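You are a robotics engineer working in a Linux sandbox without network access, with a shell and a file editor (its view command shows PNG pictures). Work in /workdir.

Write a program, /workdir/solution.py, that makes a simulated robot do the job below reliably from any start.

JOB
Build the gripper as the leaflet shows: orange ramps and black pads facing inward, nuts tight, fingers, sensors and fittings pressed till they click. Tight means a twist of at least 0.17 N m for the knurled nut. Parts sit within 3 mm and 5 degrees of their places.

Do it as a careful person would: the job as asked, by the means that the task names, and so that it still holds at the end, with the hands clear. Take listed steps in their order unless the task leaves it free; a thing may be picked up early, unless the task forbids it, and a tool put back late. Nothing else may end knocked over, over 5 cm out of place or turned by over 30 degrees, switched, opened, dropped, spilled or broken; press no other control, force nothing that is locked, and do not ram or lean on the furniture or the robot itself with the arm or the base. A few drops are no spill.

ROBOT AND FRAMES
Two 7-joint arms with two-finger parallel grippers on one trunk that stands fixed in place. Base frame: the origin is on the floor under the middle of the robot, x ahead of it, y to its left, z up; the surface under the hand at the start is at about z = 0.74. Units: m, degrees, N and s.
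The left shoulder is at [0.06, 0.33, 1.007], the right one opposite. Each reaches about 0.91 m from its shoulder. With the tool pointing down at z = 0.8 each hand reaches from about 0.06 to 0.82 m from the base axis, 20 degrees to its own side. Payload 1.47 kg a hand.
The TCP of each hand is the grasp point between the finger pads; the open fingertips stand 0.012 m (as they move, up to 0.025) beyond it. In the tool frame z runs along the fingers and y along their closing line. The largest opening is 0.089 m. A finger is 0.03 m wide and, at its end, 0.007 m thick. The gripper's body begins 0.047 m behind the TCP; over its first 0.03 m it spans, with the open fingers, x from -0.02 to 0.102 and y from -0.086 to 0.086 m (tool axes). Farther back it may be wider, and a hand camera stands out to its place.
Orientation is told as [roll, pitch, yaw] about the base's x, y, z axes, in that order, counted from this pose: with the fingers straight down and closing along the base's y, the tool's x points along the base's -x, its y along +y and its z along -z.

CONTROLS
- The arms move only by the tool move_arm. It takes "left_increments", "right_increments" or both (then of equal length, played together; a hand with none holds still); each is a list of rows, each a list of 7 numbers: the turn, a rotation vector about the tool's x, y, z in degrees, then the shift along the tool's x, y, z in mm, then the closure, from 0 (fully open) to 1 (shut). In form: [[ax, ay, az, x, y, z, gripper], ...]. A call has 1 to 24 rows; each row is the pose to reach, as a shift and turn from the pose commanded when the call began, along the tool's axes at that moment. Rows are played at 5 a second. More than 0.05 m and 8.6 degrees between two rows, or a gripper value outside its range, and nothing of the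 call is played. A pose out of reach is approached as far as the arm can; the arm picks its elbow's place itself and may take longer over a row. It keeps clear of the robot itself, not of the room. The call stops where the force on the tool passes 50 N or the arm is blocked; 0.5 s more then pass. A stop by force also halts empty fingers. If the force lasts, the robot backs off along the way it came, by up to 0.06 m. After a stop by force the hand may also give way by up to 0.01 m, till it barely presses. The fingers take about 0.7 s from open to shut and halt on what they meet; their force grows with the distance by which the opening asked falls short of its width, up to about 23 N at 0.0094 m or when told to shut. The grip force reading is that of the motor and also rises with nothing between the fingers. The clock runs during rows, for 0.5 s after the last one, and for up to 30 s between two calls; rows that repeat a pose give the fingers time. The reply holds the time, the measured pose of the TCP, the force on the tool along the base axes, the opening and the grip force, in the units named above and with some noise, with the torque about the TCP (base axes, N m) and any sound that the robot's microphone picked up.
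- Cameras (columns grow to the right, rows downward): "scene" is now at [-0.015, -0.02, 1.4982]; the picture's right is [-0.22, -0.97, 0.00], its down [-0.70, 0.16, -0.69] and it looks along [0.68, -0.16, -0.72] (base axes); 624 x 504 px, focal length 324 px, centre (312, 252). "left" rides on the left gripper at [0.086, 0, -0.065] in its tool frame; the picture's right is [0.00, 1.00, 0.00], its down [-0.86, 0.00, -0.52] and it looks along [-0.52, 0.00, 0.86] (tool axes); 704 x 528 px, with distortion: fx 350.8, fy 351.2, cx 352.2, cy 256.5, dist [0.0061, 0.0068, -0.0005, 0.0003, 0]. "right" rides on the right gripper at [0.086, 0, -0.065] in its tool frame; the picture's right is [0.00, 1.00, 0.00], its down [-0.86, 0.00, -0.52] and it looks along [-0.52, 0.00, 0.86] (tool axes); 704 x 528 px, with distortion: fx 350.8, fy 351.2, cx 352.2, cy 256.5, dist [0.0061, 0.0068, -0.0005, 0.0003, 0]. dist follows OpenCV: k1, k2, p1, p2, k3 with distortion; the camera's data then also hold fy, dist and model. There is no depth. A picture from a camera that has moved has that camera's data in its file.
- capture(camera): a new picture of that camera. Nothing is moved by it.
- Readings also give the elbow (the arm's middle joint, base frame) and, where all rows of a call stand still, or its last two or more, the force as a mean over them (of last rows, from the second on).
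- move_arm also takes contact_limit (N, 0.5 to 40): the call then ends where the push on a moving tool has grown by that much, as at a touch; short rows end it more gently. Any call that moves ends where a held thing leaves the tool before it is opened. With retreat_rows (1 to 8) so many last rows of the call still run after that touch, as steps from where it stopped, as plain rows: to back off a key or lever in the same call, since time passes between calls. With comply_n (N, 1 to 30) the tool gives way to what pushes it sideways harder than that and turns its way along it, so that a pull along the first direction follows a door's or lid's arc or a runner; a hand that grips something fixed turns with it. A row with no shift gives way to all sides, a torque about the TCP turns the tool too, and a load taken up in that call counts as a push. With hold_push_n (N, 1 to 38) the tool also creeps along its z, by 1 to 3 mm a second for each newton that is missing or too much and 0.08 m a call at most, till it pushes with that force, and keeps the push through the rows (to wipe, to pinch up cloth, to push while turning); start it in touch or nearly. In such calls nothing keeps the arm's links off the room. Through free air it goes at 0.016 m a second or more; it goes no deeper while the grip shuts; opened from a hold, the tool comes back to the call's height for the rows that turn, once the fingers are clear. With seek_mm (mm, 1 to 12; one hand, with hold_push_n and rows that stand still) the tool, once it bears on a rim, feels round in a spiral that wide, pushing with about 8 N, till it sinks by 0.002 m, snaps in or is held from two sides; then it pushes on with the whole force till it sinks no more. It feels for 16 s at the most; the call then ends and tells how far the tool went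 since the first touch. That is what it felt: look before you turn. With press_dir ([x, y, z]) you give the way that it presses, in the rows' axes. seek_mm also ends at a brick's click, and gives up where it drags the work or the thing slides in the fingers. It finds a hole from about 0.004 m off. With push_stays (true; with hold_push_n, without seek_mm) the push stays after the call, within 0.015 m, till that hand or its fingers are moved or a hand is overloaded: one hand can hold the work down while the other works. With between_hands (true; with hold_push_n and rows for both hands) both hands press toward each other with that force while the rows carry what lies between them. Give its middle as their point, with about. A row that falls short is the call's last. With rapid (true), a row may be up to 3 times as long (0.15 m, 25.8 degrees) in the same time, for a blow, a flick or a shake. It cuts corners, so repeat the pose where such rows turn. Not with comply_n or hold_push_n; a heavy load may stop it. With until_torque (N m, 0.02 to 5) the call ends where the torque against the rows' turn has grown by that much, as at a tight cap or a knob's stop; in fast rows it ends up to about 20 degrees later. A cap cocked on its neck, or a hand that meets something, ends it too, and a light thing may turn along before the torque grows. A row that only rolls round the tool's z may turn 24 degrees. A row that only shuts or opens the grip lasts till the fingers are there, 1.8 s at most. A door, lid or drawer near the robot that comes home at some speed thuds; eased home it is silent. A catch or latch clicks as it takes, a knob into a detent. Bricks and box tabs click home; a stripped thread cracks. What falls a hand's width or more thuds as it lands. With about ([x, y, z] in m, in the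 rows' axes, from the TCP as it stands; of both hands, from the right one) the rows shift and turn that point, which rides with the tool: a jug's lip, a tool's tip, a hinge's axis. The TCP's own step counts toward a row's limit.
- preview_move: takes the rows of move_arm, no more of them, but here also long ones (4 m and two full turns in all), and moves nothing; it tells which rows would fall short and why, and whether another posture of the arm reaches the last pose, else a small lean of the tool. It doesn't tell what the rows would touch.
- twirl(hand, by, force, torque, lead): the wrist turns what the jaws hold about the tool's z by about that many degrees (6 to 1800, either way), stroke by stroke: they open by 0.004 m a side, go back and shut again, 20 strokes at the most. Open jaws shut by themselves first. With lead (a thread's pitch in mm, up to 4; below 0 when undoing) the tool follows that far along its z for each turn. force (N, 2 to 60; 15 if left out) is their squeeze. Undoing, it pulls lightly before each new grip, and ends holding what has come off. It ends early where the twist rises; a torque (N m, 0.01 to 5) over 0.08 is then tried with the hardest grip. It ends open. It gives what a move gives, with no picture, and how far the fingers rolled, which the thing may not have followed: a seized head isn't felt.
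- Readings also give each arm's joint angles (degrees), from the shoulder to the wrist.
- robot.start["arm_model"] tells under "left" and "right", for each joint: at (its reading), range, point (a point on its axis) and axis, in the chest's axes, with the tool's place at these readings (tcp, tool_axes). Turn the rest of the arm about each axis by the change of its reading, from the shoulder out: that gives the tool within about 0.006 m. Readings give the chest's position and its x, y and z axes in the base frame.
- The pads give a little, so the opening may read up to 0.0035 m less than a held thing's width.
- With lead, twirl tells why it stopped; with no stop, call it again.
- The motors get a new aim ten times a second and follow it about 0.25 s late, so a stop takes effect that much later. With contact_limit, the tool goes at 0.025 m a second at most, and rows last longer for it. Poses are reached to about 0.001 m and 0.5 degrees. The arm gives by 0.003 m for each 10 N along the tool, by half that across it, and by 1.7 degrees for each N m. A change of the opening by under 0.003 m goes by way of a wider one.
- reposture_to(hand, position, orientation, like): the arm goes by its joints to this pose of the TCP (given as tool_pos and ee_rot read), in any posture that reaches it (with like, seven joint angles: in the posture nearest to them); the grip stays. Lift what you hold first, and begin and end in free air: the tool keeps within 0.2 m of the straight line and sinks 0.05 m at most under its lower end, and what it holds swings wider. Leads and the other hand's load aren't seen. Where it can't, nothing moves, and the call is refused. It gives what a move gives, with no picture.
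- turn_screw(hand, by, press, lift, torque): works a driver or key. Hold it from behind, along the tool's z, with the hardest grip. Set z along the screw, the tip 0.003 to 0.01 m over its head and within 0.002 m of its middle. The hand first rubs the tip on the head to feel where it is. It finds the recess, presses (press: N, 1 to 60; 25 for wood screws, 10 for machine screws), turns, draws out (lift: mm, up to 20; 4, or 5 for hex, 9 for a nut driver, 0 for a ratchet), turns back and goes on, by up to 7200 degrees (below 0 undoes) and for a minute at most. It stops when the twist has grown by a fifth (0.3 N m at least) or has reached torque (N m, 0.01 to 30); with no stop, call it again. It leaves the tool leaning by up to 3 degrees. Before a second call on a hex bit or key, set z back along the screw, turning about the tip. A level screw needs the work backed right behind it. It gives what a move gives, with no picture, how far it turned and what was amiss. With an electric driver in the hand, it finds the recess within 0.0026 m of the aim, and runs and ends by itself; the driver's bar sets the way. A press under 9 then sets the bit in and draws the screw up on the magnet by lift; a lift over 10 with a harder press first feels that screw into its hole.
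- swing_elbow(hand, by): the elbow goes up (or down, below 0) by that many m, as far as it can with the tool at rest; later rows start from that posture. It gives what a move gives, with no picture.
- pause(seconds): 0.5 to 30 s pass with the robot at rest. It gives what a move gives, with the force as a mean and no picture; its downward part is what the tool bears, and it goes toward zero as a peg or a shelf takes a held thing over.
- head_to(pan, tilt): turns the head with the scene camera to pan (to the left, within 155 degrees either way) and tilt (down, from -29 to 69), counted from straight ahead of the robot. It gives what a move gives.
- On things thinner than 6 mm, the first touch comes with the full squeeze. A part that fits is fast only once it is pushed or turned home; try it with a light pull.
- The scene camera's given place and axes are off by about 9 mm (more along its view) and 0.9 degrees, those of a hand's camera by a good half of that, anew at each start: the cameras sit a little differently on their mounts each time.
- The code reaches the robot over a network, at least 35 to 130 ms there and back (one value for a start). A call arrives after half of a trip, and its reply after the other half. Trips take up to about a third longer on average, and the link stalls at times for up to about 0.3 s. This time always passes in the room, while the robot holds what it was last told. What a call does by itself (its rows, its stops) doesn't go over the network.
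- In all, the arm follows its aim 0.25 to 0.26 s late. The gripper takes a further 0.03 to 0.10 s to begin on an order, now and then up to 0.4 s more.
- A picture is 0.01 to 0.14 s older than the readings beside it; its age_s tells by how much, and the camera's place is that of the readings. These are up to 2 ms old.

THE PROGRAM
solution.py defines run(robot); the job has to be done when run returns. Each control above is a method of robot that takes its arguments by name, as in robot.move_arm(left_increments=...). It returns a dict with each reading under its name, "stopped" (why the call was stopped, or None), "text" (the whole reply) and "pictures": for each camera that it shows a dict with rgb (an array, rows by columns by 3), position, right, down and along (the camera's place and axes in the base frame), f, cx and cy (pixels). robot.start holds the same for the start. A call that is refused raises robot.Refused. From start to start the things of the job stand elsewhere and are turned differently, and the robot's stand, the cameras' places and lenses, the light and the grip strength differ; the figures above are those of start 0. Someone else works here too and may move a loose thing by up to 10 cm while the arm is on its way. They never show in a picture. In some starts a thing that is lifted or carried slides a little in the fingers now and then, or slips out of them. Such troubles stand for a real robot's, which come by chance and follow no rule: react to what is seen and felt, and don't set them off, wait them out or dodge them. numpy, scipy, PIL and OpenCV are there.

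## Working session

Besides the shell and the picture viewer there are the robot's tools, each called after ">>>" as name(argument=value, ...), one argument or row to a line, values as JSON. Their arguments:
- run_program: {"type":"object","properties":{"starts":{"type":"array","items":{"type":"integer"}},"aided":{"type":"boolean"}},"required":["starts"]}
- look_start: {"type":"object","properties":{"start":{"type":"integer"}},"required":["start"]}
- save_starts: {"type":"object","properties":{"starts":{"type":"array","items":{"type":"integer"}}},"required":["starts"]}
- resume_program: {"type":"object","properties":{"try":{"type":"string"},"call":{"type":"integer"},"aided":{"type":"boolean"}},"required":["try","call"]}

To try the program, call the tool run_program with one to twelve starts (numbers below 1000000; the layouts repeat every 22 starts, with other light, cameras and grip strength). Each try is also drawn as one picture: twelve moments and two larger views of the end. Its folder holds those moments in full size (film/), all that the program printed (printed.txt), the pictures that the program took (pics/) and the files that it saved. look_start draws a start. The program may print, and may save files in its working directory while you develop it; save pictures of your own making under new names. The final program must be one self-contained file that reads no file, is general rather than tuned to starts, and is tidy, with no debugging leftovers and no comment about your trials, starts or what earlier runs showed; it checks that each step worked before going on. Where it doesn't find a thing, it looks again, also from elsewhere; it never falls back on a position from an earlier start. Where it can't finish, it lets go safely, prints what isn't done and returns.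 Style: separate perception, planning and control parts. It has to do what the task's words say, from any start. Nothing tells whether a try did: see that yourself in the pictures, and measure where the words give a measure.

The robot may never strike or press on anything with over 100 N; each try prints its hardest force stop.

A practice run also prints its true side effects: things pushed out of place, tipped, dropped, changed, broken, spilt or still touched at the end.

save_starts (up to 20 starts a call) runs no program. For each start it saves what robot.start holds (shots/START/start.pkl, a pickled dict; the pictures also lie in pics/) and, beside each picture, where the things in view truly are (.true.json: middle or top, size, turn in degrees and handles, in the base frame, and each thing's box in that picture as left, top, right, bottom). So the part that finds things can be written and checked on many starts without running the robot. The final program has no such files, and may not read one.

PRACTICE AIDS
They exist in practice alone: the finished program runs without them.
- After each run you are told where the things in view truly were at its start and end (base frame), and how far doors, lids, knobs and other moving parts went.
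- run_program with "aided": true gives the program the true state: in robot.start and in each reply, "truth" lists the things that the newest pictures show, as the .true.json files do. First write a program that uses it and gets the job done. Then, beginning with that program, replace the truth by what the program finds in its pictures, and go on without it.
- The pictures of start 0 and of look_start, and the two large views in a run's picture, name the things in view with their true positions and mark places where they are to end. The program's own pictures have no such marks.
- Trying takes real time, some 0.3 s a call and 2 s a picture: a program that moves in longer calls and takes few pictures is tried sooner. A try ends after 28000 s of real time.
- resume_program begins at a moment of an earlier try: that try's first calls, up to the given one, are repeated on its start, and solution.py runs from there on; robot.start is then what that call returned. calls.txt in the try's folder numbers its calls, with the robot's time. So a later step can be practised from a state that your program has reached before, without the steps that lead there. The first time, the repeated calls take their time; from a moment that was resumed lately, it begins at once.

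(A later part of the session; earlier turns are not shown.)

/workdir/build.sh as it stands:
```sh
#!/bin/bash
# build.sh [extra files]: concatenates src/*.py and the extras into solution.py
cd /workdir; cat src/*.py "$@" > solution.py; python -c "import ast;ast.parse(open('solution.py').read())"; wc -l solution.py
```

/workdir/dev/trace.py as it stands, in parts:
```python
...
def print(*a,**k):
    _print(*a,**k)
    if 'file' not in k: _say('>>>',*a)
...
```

>>> run_program(
  starts=[312,313,314,315,316,317,318,319,320,321],
  aided=true,
)

```text
start 312: the program ran to its end; ended at 1102 s after 406 calls; force stops 0; side effects: none; picture: runs/042_start312/film.png
truly, at the start (base frame, m): brass piston middle [0.572, 0.096, 0.752], turned -179.0 degrees; guide bar middle [0.484, -0.081, 0.757], turned -92.0 degrees; sliding jaw middle [0.566, -0.152, 0.758], turned -114.0 degrees; spacer bush middle [0.678, 0.098, 0.748], turned 149.0 degrees; sliding jaw middle [0.762, -0.052, 0.758], turned -43.0 degrees; spacer bush middle [0.571, -0.288, 0.748], turned 154.0 degrees; gripper finger middle [0.558, 0.192, 0.766], turned 90.0 degrees; knurled nut middle [0.757, 0.152, 0.748], turned 48.0 degrees; jaw sensor middle [0.71, 0.004, 0.754], turned 114.0 degrees; blue air fitting middle [0.648, -0.164, 0.753], turned 88.0 degrees; gripper finger middle [0.773, -0.26, 0.766], turned 122.0 degrees; knurled nut middle [0.496, -0.282, 0.748], turned 37.0 degrees; jaw sensor middle [0.532, -0.055, 0.754], turned 25.0 degrees; red air fitting middle [0.589, -0.197, 0.753], turned 125.0 degrees
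truly, at the end (base frame, m): brass piston middle [0.63, -0.04, 0.804], turned 150.0 degrees; guide bar middle [0.629, -0.041, 0.811], turned -90.0 degrees; sliding jaw middle [0.63, -0.069, 0.81], turned -90.0 degrees; gripper finger middle [0.63, -0.01, 0.841], turned 90.0 degrees; knurled nut middle [0.63, -0.116, 0.822], turned -87.0 degrees; jaw sensor middle [0.59, 0.016, 0.798], turned 90.0 degrees; blue air fitting middle [0.59, -0.021, 0.797], turned 163.0 degrees; gripper finger middle [0.63, -0.07, 0.841], turned -90.0 degrees; knurled nut middle [0.63, 0.036, 0.822], turned 48.0 degrees; jaw sensor middle [0.59, -0.096, 0.798], turned -90.0 degrees; red air fitting middle [0.59, -0.059, 0.797], turned 95.0 degrees; brown fuse plug middle [0.485, -0.47, 0.753], turned -90.0 degrees; retaining bar middle [0.485, -0.66, 0.761], turned -90.0 degrees; red fuse plug middle [0.55, -0.47, 0.753], turned -90.0 degrees; yellow fuse plug middle [0.55, -0.41, 0.753], turned -90.0 degrees; orange relay middle [0.62, -0.47, 0.76], turned -90.0 degrees
The gripper is built.
real 1276 cpu 71

start 313: the program ran to its end; ended at 1155 s after 437 calls; force stops 0; side effects: none; picture: runs/042_start313/film.png
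truly, at the start (base frame, m): brass piston middle [0.496, 0.109, 0.752], turned 5.0 degrees; guide bar middle [0.488, -0.063, 0.757], turned -82.0 degrees; sliding jaw middle [0.756, 0.031, 0.758], turned 105.0 degrees; spacer bush middle [0.667, 0.142, 0.748], turned 2.0 degrees; sliding jaw middle [0.754, -0.292, 0.758], turned 78.0 degrees; spacer bush middle [0.723, -0.182, 0.748], turned 22.0 degrees; gripper finger middle [0.666, 0.083, 0.766], turned -112.0 degrees; knurled nut middle [0.496, 0.062, 0.748], turned -121.0 degrees; jaw sensor middle [0.72, -0.115, 0.754], turned 132.0 degrees; blue air fitting middle [0.71, -0.052, 0.753], turned 148.0 degrees; gripper finger middle [0.412, -0.042, 0.766], turned 174.0 degrees; knurled nut middle [0.59, -0.308, 0.748], turned -44.0 degrees; jaw sensor middle [0.588, -0.251, 0.754], turned 161.0 degrees; red air fitting middle [0.662, -0.206, 0.753], turned 89.0 degrees
truly, at the end (base frame, m): guide bar middle [0.63, -0.041, 0.811], turned -90.0 degrees; sliding jaw middle [0.63, -0.069, 0.81], turned -90.0 degrees; spacer bush middle [0.631, 0.036, 0.8], turned -28.0 degrees; gripper finger middle [0.63, -0.07, 0.841], turned -90.0 degrees; knurled nut middle [0.63, 0.036, 0.822], turned -136.0 degrees; jaw sensor middle [0.59, -0.096, 0.798], turned 90.0 degrees; blue air fitting middle [0.59, -0.021, 0.797], turned 133.0 degrees; gripper finger middle [0.63, -0.01, 0.841], turned 90.0 degrees; knurled nut middle [0.63, -0.116, 0.822], turned -43.0 degrees; jaw sensor middle [0.59, 0.016, 0.798], turned 90.0 degrees; red air fitting middle [0.59, -0.059, 0.797], turned 59.0 degrees; retaining bar middle [0.485, -0.66, 0.761], turned -90.0 degrees; brown fuse plug middle [0.485, -0.47, 0.753], turned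 -90.0 degrees; red fuse plug middle [0.55, -0.47, 0.753], turned -90.0 degrees; yellow fuse plug middle [0.55, -0.41, 0.753], turned -90.0 degrees; orange relay middle [0.62, -0.47, 0.76], turned -90.0 degrees
left nut: the part isn't where it was
right finger: the left hand was held up: stopped in row 14 (left hand): the held thing left the tool; the commanded pose is now the measured one
The gripper is built.
real 1360 cpu 70

start 314: the program ran to its end; ended at 1197 s after 425 calls; force stops 0; side effects: none; picture: runs/042_start314/film.png
truly, at the start (base frame, m): brass piston middle [0.69, 0.201, 0.752], turned -153.0 degrees; guide bar middle [0.48, 0.01, 0.757], turned -90.0 degrees; sliding jaw middle [0.535, 0.136, 0.758], turned 131.0 degrees; spacer bush middle [0.649, -0.165, 0.748], turned 107.0 degrees; sliding jaw middle [0.553, -0.247, 0.758], turned 39.0 degrees; spacer bush middle [0.715, -0.039, 0.748], turned 179.0 degrees; gripper finger middle [0.529, 0.045, 0.766], turned 107.0 degrees; knurled nut middle [0.596, 0.116, 0.748], turned 31.0 degrees; jaw sensor middle [0.717, 0.121, 0.754], turned 20.0 degrees; blue air fitting middle [0.67, -0.113, 0.753], turned -167.0 degrees; gripper finger middle [0.589, -0.099, 0.766], turned 108.0 degrees; knurled nut middle [0.777, -0.291, 0.748], turned -64.0 degrees; jaw sensor middle [0.637, 0.186, 0.754], turned -103.0 degrees; red air fitting middle [0.684, -0.171, 0.753], turned 86.0 degrees; yellow fuse plug middle [0.55, -0.36, 0.753], turned -90.0 degrees; brown fuse plug middle [0.485, -0.42, 0.753], turned -90.0 degrees
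truly, at the end (base frame, m): guide bar middle [0.63, 0.01, 0.811], turned -90.0 degrees; gripper finger middle [0.63, -0.02, 0.841], turned -90.0 degrees; knurled nut middle [0.63, 0.086, 0.822], turned -44.0 degrees; jaw sensor middle [0.59, -0.046, 0.798], turned 90.0 degrees; blue air fitting middle [0.59, 0.029, 0.797], turned -137.0 degrees; gripper finger middle [0.63, 0.041, 0.841], turned 90.0 degrees; knurled nut middle [0.63, -0.066, 0.822], turned 20.0 degrees; jaw sensor middle [0.59, 0.066, 0.798], turned -91.0 degrees; red air fitting middle [0.59, -0.009, 0.797], turned 56.0 degrees; retaining bar middle [0.485, -0.61, 0.761], turned -90.0 degrees; brown fuse plug middle [0.485, -0.42, 0.753], turned -90.0 degrees; red fuse plug middle [0.55, -0.42, 0.753], turned -90.0 degrees; orange relay middle [0.62, -0.42, 0.76], turned -90.0 degrees; yellow fuse plug middle [0.55, -0.36, 0.753], turned -90.0 degrees; blue relay middle [0.62, -0.36, 0.76], turned -90.0 degrees; orange relay middle [0.695, -0.42, 0.76], turned -90.0 degrees
The gripper is built.
real 1393 cpu 93

start 315: the program ran to its end; ended at 976 s after 346 calls; force stops 0; side effects: none; picture: runs/042_start315/film.png
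truly, at the start (base frame, m): brass piston middle [0.476, 0.085, 0.752], turned 53.0 degrees; guide bar middle [0.478, -0.128, 0.757], turned -99.0 degrees; sliding jaw middle [0.683, 0.008, 0.758], turned 23.0 degrees; spacer bush middle [0.678, -0.05, 0.748], turned -141.0 degrees; sliding jaw middle [0.526, -0.357, 0.758], turned 57.0 degrees; spacer bush middle [0.55, -0.224, 0.748], turned -173.0 degrees; gripper finger middle [0.75, -0.122, 0.766], turned -70.0 degrees; knurled nut middle [0.462, 0.024, 0.748], turned -131.0 degrees; jaw sensor middle [0.547, -0.112, 0.754], turned -86.0 degrees; blue air fitting middle [0.508, 0.038, 0.753], turned 49.0 degrees; gripper finger middle [0.742, -0.332, 0.766], turned -166.0 degrees; knurled nut middle [0.701, -0.141, 0.748], turned 100.0 degrees; jaw sensor middle [0.689, -0.302, 0.754], turned 63.0 degrees; red air fitting middle [0.501, -0.255, 0.753], turned 40.0 degrees
truly, at the end (base frame, m): brass piston middle [0.63, -0.14, 0.804], turned 23.0 degrees; guide bar middle [0.63, -0.14, 0.811], turned -90.0 degrees; spacer bush middle [0.63, -0.064, 0.8], turned -111.0 degrees; gripper finger middle [0.63, -0.17, 0.841], turned -90.0 degrees; knurled nut middle [0.63, -0.216, 0.822], turned 172.0 degrees; jaw sensor middle [0.59, -0.196, 0.798], turned -89.0 degrees; blue air fitting middle [0.59, -0.121, 0.797], turned -12.0 degrees; gripper finger middle [0.63, -0.109, 0.841], turned 90.0 degrees; knurled nut middle [0.63, -0.064, 0.822], turned 122.0 degrees; jaw sensor middle [0.59, -0.084, 0.798], turned 90.0 degrees; red air fitting middle [0.59, -0.159, 0.797], turned 9.0 degrees; brown fuse plug middle [0.485, -0.57, 0.753], turned -90.0 degrees; red fuse plug middle [0.55, -0.57, 0.753],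 turned -90.0 degrees; yellow fuse plug middle [0.55, -0.51, 0.753], turned -90.0 degrees; orange relay middle [0.62, -0.57, 0.76], turned -90.0 degrees; blue relay middle [0.62, -0.51, 0.76], turned -90.0 degrees
The gripper is built.
real 1191 cpu 62

start 316: the program ran to its end; ended at 1086 s after 416 calls; force stops 0; side effects: none; picture: runs/042_start316/film.png
truly, at the start (base frame, m): brass piston middle [0.471, 0.032, 0.752], turned -71.0 degrees; guide bar middle [0.489, -0.099, 0.757], turned -91.0 degrees; sliding jaw middle [0.571, 0.035, 0.758], turned -5.0 degrees; spacer bush middle [0.72, -0.032, 0.748], turned -101.0 degrees; sliding jaw middle [0.483, -0.246, 0.758], turned -13.0 degrees; spacer bush middle [0.596, -0.279, 0.748], turned 65.0 degrees; gripper finger middle [0.542, 0.079, 0.766], turned -160.0 degrees; knurled nut middle [0.724, 0.104, 0.748], turned 174.0 degrees; jaw sensor middle [0.73, -0.18, 0.754], turned -67.0 degrees; blue air fitting middle [0.627, 0.044, 0.753], turned 0.0 degrees; gripper finger middle [0.692, -0.078, 0.766], turned -100.0 degrees; knurled nut middle [0.683, -0.21, 0.748], turned -106.0 degrees; jaw sensor middle [0.698, 0.028, 0.754], turned 137.0 degrees; red air fitting middle [0.659, -0.269, 0.753], turned 163.0 degrees; retaining bar middle [0.485, -0.71, 0.761], turned -90.0 degrees; brown fuse plug middle [0.485, -0.52, 0.753], turned -90.0 degrees
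truly, at the end (base frame, m): brass piston middle [0.63, -0.09, 0.804], turned -104.0 degrees; guide bar middle [0.63, -0.09, 0.811], turned -90.0 degrees; sliding jaw middle [0.63, -0.119, 0.81], turned -90.0 degrees; gripper finger middle [0.63, -0.06, 0.841], turned 90.0 degrees; knurled nut middle [0.63, -0.166, 0.822], turned 91.0 degrees; jaw sensor middle [0.59, -0.034, 0.798], turned -90.0 degrees; blue air fitting middle [0.59, -0.071, 0.797], turned -75.0 degrees; gripper finger middle [0.63, -0.121, 0.841], turned -90.0 degrees; knurled nut middle [0.63, -0.014, 0.822], turned -83.0 degrees; jaw sensor middle [0.59, -0.146, 0.798], turned 90.0 degrees; red air fitting middle [0.59, -0.109, 0.797], turned 133.0 degrees; brown fuse plug middle [0.485, -0.52, 0.753], turned -90.0 degrees; red fuse plug middle [0.55, -0.52, 0.753], turned -90.0 degrees; yellow fuse plug middle [0.55, -0.46, 0.753], turned -90.0 degrees; retaining bar middle [0.485, -0.71, 0.761], turned -90.0 degrees; orange relay middle [0.62, -0.52, 0.76], turned -90.0 degrees
piston: the fingers didn't close on the part
The gripper is built.
real 1248 cpu 79

start 317: the program ran to its end; ended at 1671 s after 649 calls; force stops 0; side effects: none; picture: runs/042_start317/film.png
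truly, at the start (base frame, m): brass piston middle [0.523, -0.264, 0.752], turned -114.0 degrees; guide bar middle [0.484, -0.031, 0.757], turned -90.0 degrees; sliding jaw middle [0.434, 0.124, 0.758], turned 169.0 degrees; spacer bush middle [0.707, 0.075, 0.748], turned 19.0 degrees; sliding jaw middle [0.598, -0.292, 0.758], turned -32.0 degrees; spacer bush middle [0.67, -0.348, 0.748], turned 79.0 degrees; gripper finger middle [0.585, 0.1, 0.766], turned 79.0 degrees; knurled nut middle [0.5, 0.119, 0.748], turned -99.0 degrees; jaw sensor middle [0.539, 0.05, 0.754], turned 153.0 degrees; blue air fitting middle [0.662, 0.188, 0.753], turned 148.0 degrees; gripper finger middle [0.732, -0.061, 0.766], turned -147.0 degrees; knurled nut middle [0.66, -0.168, 0.748], turned -106.0 degrees; jaw sensor middle [0.69, -0.089, 0.754], turned -162.0 degrees; red air fitting middle [0.589, -0.134, 0.753], turned -21.0 degrees; yellow fuse plug middle [0.55, -0.41, 0.753], turned -90.0 degrees; blue relay middle [0.62, -0.41, 0.76], turned -90.0 degrees
truly, at the end (base frame, m): brass piston middle [0.63, -0.04, 0.804], turned -99.0 degrees; guide bar middle [0.629, -0.041, 0.811], turned -90.0 degrees; sliding jaw middle [0.63, -0.069, 0.81], turned -90.0 degrees; spacer bush middle [0.63, 0.035, 0.8], turned -26.0 degrees; sliding jaw middle [0.63, -0.01, 0.81], turned 90.0 degrees; gripper finger middle [0.63, -0.009, 0.841], turned 90.0 degrees; knurled nut middle [0.63, 0.036, 0.822], turned -122.0 degrees; jaw sensor middle [0.59, 0.016, 0.798], turned 90.0 degrees; blue air fitting middle [0.59, -0.021, 0.797], turned 177.0 degrees; gripper finger middle [0.63, -0.07, 0.841], turned -90.0 degrees; knurled nut middle [0.63, -0.116, 0.822], turned 91.0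 degrees; jaw sensor middle [0.59, -0.096, 0.798], turned -90.0 degrees; red air fitting middle [0.59, -0.059, 0.797], turned -95.0 degrees; retaining bar middle [0.485, -0.66, 0.761], turned -90.0 degrees; brown fuse plug middle [0.485, -0.47, 0.753], turned -90.0 degrees; red fuse plug middle [0.55, -0.47, 0.753], turned -90.0 degrees
right jaw: the right hand was held up: stopped in row 18 (right hand): the held thing left the tool; the commanded pose is now the measured one
right bush: the part isn't where it was
right nut: the right hand was held up: stopped in row 1 (right hand): the held thing left the tool; the commanded pose is now the measured one
left sensor: the right hand was held up: stopped in row 8 (right hand): the held thing left the tool; the commanded pose is now the measured one
The gripper is built.
real 2456 cpu 586

start 318: the program ran to its end; ended at 1372 s after 519 calls; force stops 0; side effects: none; picture: runs/042_start318/film.png
truly, at the start (base frame, m): brass piston middle [0.666, 0.023, 0.752], turned 25.0 degrees; guide bar middle [0.473, -0.068, 0.757], turned -86.0 degrees; sliding jaw middle [0.76, -0.108, 0.758], turned 145.0 degrees; spacer bush middle [0.695, -0.19, 0.748], turned -175.0 degrees; sliding jaw middle [0.535, -0.038, 0.758], turned -13.0 degrees; spacer bush middle [0.561, 0.105, 0.748], turned 123.0 degrees; gripper finger middle [0.541, -0.132, 0.766], turned -52.0 degrees; knurled nut middle [0.554, 0.049, 0.748], turned 179.0 degrees; jaw sensor middle [0.763, -0.013, 0.754], turned -27.0 degrees; blue air fitting middle [0.524, 0.131, 0.753], turned 173.0 degrees; gripper finger middle [0.711, -0.23, 0.766], turned -166.0 degrees; knurled nut middle [0.746, -0.175, 0.748], turned -116.0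 degrees; jaw sensor middle [0.634, 0.132, 0.754], turned 128.0 degrees; red air fitting middle [0.72, -0.351, 0.753], turned 146.0 degrees
truly, at the end (base frame, m): guide bar middle [0.63, -0.091, 0.811], turned -90.0 degrees; gripper finger middle [0.63, -0.12, 0.841], turned -90.0 degrees; knurled nut middle [0.63, -0.014, 0.822], turned 131.0 degrees; jaw sensor middle [0.59, -0.146, 0.798], turned 90.0 degrees; blue air fitting middle [0.59, -0.071, 0.797], turned 99.0 degrees; gripper finger middle [0.63, -0.06, 0.841], turned 90.0 degrees; knurled nut middle [0.63, -0.166, 0.822], turned -127.0 degrees; jaw sensor middle [0.59, -0.034, 0.798], turned 91.0 degrees; red air fitting middle [0.59, -0.109, 0.797], turned 132.0 degrees; brown fuse plug middle [0.485, -0.52, 0.753], turned -90.0 degrees; red fuse plug middle [0.55, -0.52, 0.753], turned -90.0 degrees; yellow fuse plug middle [0.55, -0.46, 0.753], turned -90.0 degrees; retaining bar middle [0.485, -0.71, 0.761], turned -90.0 degrees; orange relay middle [0.62, -0.52, 0.76], turned -90.0 degrees; blue relay middle [0.62, -0.46, 0.76], turned -90.0 degrees; orange relay middle [0.695, -0.52, 0.76], turned -90.0 degrees
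piston: the fingers didn't close on the part
left jaw: the right hand was held up: stopped in row 16 (right hand): the held thing left the tool; the commanded pose is now the measured one
The gripper is built.
real 1633 cpu 104

start 319: the program ran to its end; ended at 2377 s after 973 calls; force stops 0; side effects: gr piston on the floor; picture: runs/042_start319/film.png
truly, at the start (base frame, m): brass piston middle [0.487, 0.245, 0.752], turned -100.0 degrees; guide bar middle [0.48, 0.01, 0.757], turned -90.0 degrees; sliding jaw middle [0.7, -0.021, 0.758], turned -151.0 degrees; spacer bush middle [0.552, -0.176, 0.748], turned 53.0 degrees; sliding jaw middle [0.63, -0.15, 0.758], turned 55.0 degrees; spacer bush middle [0.736, -0.065, 0.748], turned -141.0 degrees; gripper finger middle [0.562, 0.192, 0.766], turned 113.0 degrees; knurled nut middle [0.61, 0.127, 0.748], turned -45.0 degrees; jaw sensor middle [0.71, 0.16, 0.754], turned -47.0 degrees; blue air fitting middle [0.621, 0.246, 0.753], turned 126.0 degrees; gripper finger middle [0.542, -0.076, 0.766], turned 68.0 degrees; knurled nut middle [0.649, -0.093, 0.748], turned -65.0 degrees; jaw sensor middle [0.702, 0.058, 0.754], turned 170.0 degrees; red air fitting middle [0.476, -0.155, 0.753], turned -173.0 degrees
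truly, at the end (base frame, m): guide bar middle [0.48, 0.01, 0.757], turned -90.0 degrees; sliding jaw middle [0.7, -0.021, 0.758], turned -151.0 degrees; spacer bush middle [0.552, -0.176, 0.748], turned 53.0 degrees; sliding jaw middle [0.63, -0.15, 0.758], turned 55.0 degrees; spacer bush middle [0.736, -0.065, 0.748], turned -141.0 degrees; gripper finger middle [0.562, 0.192, 0.766], turned 113.0 degrees; knurled nut middle [0.61, 0.127, 0.748], turned -45.0 degrees; jaw sensor middle [0.71, 0.16, 0.754], turned -47.0 degrees; blue air fitting middle [0.621, 0.246, 0.753], turned 126.0 degrees; gripper finger middle [0.542, -0.076, 0.766], turned 68.0 degrees; knurled nut middle [0.649, -0.093, 0.748], turned -65.0 degrees; jaw sensor middle [0.702, 0.058, 0.754], turned 170.0 degrees; red air fitting middle [0.476, -0.155, 0.753], turned -173.0 degrees; retaining bar middle [0.485, -0.61, 0.761], turned -90.0 degrees; brown fuse plug middle [0.485, -0.42, 0.753], turned -90.0 degrees; red fuse plug middle [0.55, -0.42, 0.753], turned -90.0 degrees
piston: the left hand was held up: stopped in row 14 (left hand): the held thing left the tool; the commanded pose is now the measured one
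piston: no such part is in sight
piston: no such part is in sight
piston: no such part is in sight
piston: no such part is in sight
piston: no such part is in sight
piston: no such part is in sight
piston: no such part is in sight
piston: no such part is in sight
piston: no such part is in sight
piston: no such part is in sight
piston: no such part is in sight
piston: no such part is in sight
piston: no such part is in sight
Not done: piston, left jaw, right jaw, left bush, right bush, guide bar, left nut, right nut, blue fitting, red fitting, left sensor, right sensor, left finger, right finger
real 3624 cpu 1336

start 320: the program ran to its end; ended at 1161 s after 423 calls; force stops 0; side effects: none; picture: runs/042_start320/film.png
truly, at the start (base frame, m): brass piston middle [0.633, -0.063, 0.752], turned 0.0 degrees; guide bar middle [0.478, 0.044, 0.757], turned -88.0 degrees; sliding jaw middle [0.522, -0.105, 0.758], turned -24.0 degrees; spacer bush middle [0.708, 0.272, 0.748], turned -139.0 degrees; sliding jaw middle [0.485, 0.185, 0.758], turned 55.0 degrees; spacer bush middle [0.67, 0.181, 0.748], turned 109.0 degrees; gripper finger middle [0.621, 0.199, 0.766], turned 10.0 degrees; knurled nut middle [0.431, 0.201, 0.748], turned -172.0 degrees; jaw sensor middle [0.555, 0.086, 0.754], turned -111.0 degrees; blue air fitting middle [0.772, 0.119, 0.753], turned 107.0 degrees; gripper finger middle [0.724, 0.181, 0.766], turned -90.0 degrees; knurled nut middle [0.715, 0.068, 0.748], turned 128.0 degrees; jaw sensor middle [0.734, -0.046, 0.754], turned 90.0 degrees; red air fitting middle [0.576, -0.065, 0.753], turned 119.0 degrees
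truly, at the end (base frame, m): guide bar middle [0.631, 0.06, 0.811], turned -90.0 degrees; gripper finger middle [0.63, 0.029, 0.841], turned -90.0 degrees; knurled nut middle [0.63, -0.016, 0.822], turned 138.0 degrees; jaw sensor middle [0.59, 0.004, 0.798], turned -90.0 degrees; blue air fitting middle [0.59, 0.079, 0.797], turned 136.0 degrees; gripper finger middle [0.63, 0.09, 0.841], turned 90.0 degrees; knurled nut middle [0.63, 0.136, 0.822], turned 93.0 degrees; red air fitting middle [0.59, 0.041, 0.797], turned -152.0 degrees; retaining bar middle [0.485, -0.56, 0.761], turned -90.0 degrees; brown fuse plug middle [0.485, -0.37, 0.753], turned -90.0 degrees; red fuse plug middle [0.55, -0.37, 0.753], turned -90.0 degrees; orange relay middle [0.62, -0.37, 0.76], turned -90.0 degrees; yellow fuse plug middle [0.55, -0.31, 0.753], turned -90.0 degrees; green encoder battery middle [0.73, 0.59, 0.752], turned -90.0 degrees; blue relay middle [0.62, -0.31, 0.76], turned -90.0 degrees; orange relay middle [0.695, -0.37, 0.76], turned -90.0 degrees
right sensor: the left hand was held up: stopped in row 9 (left hand): the held thing left the tool; the commanded pose is now the measured one
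The gripper is built.
real 1456 cpu 91

start 321: the program ran to its end; ended at 1164 s after 400 calls; force stops 0; side effects: none; picture: runs/042_start321/film.png
truly, at the start (base frame, m): brass piston middle [0.759, -0.017, 0.752], turned 91.0 degrees; guide bar middle [0.475, -0.058, 0.757], turned -91.0 degrees; sliding jaw middle [0.548, -0.075, 0.758], turned -129.0 degrees; spacer bush middle [0.716, 0.136, 0.748], turned -77.0 degrees; sliding jaw middle [0.704, -0.014, 0.758], turned 171.0 degrees; spacer bush middle [0.593, 0.061, 0.748], turned -72.0 degrees; gripper finger middle [0.653, 0.081, 0.766], turned -105.0 degrees; knurled nut middle [0.543, 0.031, 0.748], turned -148.0 degrees; jaw sensor middle [0.55, 0.177, 0.754], turned 30.0 degrees; blue air fitting middle [0.437, 0.074, 0.753], turned -39.0 degrees; gripper finger middle [0.555, -0.13, 0.766], turned 142.0 degrees; knurled nut middle [0.668, -0.119, 0.748], turned -60.0 degrees; jaw sensor middle [0.638, -0.337, 0.754], turned -176.0 degrees; red air fitting middle [0.532, -0.253, 0.753], turned 156.0 degrees; yellow fuse plug middle [0.55, -0.41, 0.753], turned -90.0 degrees; brown fuse plug middle [0.485, -0.47, 0.753], turned -90.0 degrees
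truly, at the end (base frame, m): guide bar middle [0.63, -0.04, 0.811], turned -90.0 degrees; gripper finger middle [0.63, -0.009, 0.841], turned 90.0 degrees; knurled nut middle [0.63, 0.036, 0.822], turned -24.0 degrees; jaw sensor middle [0.59, 0.016, 0.798], turned 91.0 degrees; gripper finger middle [0.63, -0.071, 0.841], turned -90.0 degrees; knurled nut middle [0.63, -0.116, 0.822], turned 45.0 degrees; retaining bar middle [0.485, -0.66, 0.761], turned -90.0 degrees; brown fuse plug middle [0.485, -0.47, 0.753], turned -90.0 degrees; red fuse plug middle [0.55, -0.47, 0.753], turned -90.0 degrees; yellow fuse plug middle [0.55, -0.41, 0.753], turned -90.0 degrees; orange relay middle [0.62, -0.47, 0.76], turned -90.0 degrees; blue relay middle [0.62, -0.41, 0.76], turned -90.0 degrees; orange relay middle [0.695, -0.47, 0.76], turned -90.0 degrees; battery cover middle [0.685, 0.65, 0.749], turned -90.0 degrees; blue relay middle [0.695, -0.41, 0.76], turned -90.0 degrees; green encoder battery middle [0.73, 0.49, 0.752], turned -90.0 degrees
The gripper is built.
real 1484 cpu 113
```

```bash
cd /workdir && ./build.sh
```

```text
2456 solution.py
```

```bash
cd /workdir && sed -n 1,16p runs/042_start319/trace.txt | cut -c1-260; ls runs/042_start319/film; echo; grep -h -B4 "held thing left the tool; the commanded" runs/0{34,38,40,42}_*/trace.txt | grep "move_arm.*held thing\|MOVE" | cut -c1-135 | grep "held thing" | cut -c1-100
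```

```text
   5.0      l reposture_to {} F[ 0.7 -0.1 -0.1] w89.0 g0.1  
   9.2      r reposture_to {} F[0.3 0.  0. ] w88.6 g0.0  
  53.7      r reposture_to {} F[-0.2  1.2 -0.8] w88.6 g0.1  
  80.1    seated #18 piston n7 None
  80.1 MAP 16 views (to #18) body [629.87  10.   739.78] 0.05: 14/14 [] filled 0
  80.1 MOVE piston: left piston at [-143.06  234.45   11.4 ] up1.00 w22/32 lean0 u0 way st360/581 roll4/7 -> seat
 106.5    locate #19  d[0.27 0.52] a0.0 like 0.85 edge 0.76 j[-23   6  35 134  -6  41 -14]
 114.2    grip 21.7 g28.2 F[ 1.2 -0.5  0.6]
 114.2    imprint #20 shift[-0.82  0.    0.  ] weight 31 self 0.95
 117.8      l move_arm {'contact_limit': 10} rel.goal [-143.03  235.66   -4.  ] F[0.3 0.6 0.1] w0.1 g22.5 stopped in row 14 (left hand): the held thing left the tool {'heard': 'thud, thud'}
 117.8 >>> piston: the left hand was held up: stopped in row 14 (left hand): the held thing left the tool; the commanded pose is now the measured one
 127.3      l reposture_to {} F[1.6 0.8 0.3] w12.3 g0.2  
 163.2      l reposture_to {} F[-0.5  0.  -0.7] w88.7 g0.1  
 189.9    seated #36 piston n7 None
 189.9 MAP 16 views (to #36) body [629.87  10.   739.78] 0.05: 13/14 [] filled 0
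 237.8      r reposture_to {} F[ 0.  -0.4  0. ] w88.6 g0.0  
00_0s.png
01_59s.png
02_118s.png
03_206s.png
04_315s.png
05_520s.png
06_764s.png
07_1159s.png
08_1357s.png
09_1677s.png
10_1960s.png
11_2377s.png

 273.0      r move_arm {} rel.goal [-25.26 -43.91  48.3 ] F[0.3 0.9 0.5] w0.2 g22.8 stopped in row 1
 754.9      l move_arm {} rel.goal [ 0.52  0.44 19.4 ] F[-0.8  0.7 -0.2] w0.3 g23.0 stopped in row 1
 175.9      r move_arm {} rel.goal [ -58.25 -171.35   71.2 ] F[-1.1  0.4  0.7] w0.0 g19.9 stopped in
 223.5      r move_arm {} rel.goal [123.66  56.72 116.99] F[ 0.5 -1.1  0.1] w0.0 g18.4 stopped in ro
 508.0      l move_arm {} rel.goal [12.66 -5.27 37.66] F[ 1.2  0.8 -0.7] w0.0 g20.6 stopped in row 1
 391.9      l move_arm {} rel.goal [-43.4   -6.54  36.56] F[ 1.3  0.9 -0.5] w0.2 g19.9 stopped in ro
 448.9      l move_arm {} F[ 0.   0.5 -0.2] w0.0 g18.7 stopped in row 4 (left hand): the held thing 
 120.3      l move_arm {} rel.goal [-79.27 122.02  15.7 ] F[ 0.9 -1.  -1.9] w0.1 g22.7 stopped in ro
1046.2      l move_arm {} rel.goal [-33.69  20.07  64.  ] F[ 0.3 -0.5  0.2] w0.1 g20.8 stopped in ro
 274.1      r move_arm {} rel.goal [-36.73 -15.19  21.6 ] F[-0.8 -0.4 -0.2] w0.0 g21.2 stopped in ro
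 818.2      r move_arm {} rel.goal [ 29.01 -54.2   -8.5 ] F[-0.3 -0.2  0.5] w0.2 g20.7 stopped in ro
1417.3      r move_arm {} rel.goal [-22.84  15.26  45.4 ] F[ 0.   0.3 -0.5] w0.0 g22.7 stopped in ro
 946.0      l move_arm {} rel.goal [-28.13 -37.24  21.7 ] F[2.4 1.5 0.2] w0.2 g18.1 stopped in row 9
```

```bash
cd /workdir && ./build.sh && python dev/lint.py && grep -n -i -E "truth|open\(|pickle|trial|earlier run|debug|start [0-9]|todo|sleep" solution.py; grep -c "print(" solution.py; awk 'length>120' solution.py | wc -l; grep -n "^# [A-Z]" solution.py; md5sum solution.py
```

```text
2456 solution.py
unused top ['run']
unused methods ['run']
unused attrs set()
3
0
21:# Geometry
255:# Models of the kit and of the hand
490:# Perception: pictures and edge fitting
713:# Perception: the body and the cameras
815:# Perception: the loose parts
825:# How well each pixel label speaks for a surface of a model. The flanks of steel mirror the table.
1371:# Planning: reach, free space and routes
1498:# Planning: grips and moves
1848:# Control
2085:# The job
2091:# Pictures for the right hand, mirrored for the left: the point looked at (from the body), bearing, slant and distance.
d016422ac70b89979ce47789cae5a3b1  solution.py
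```

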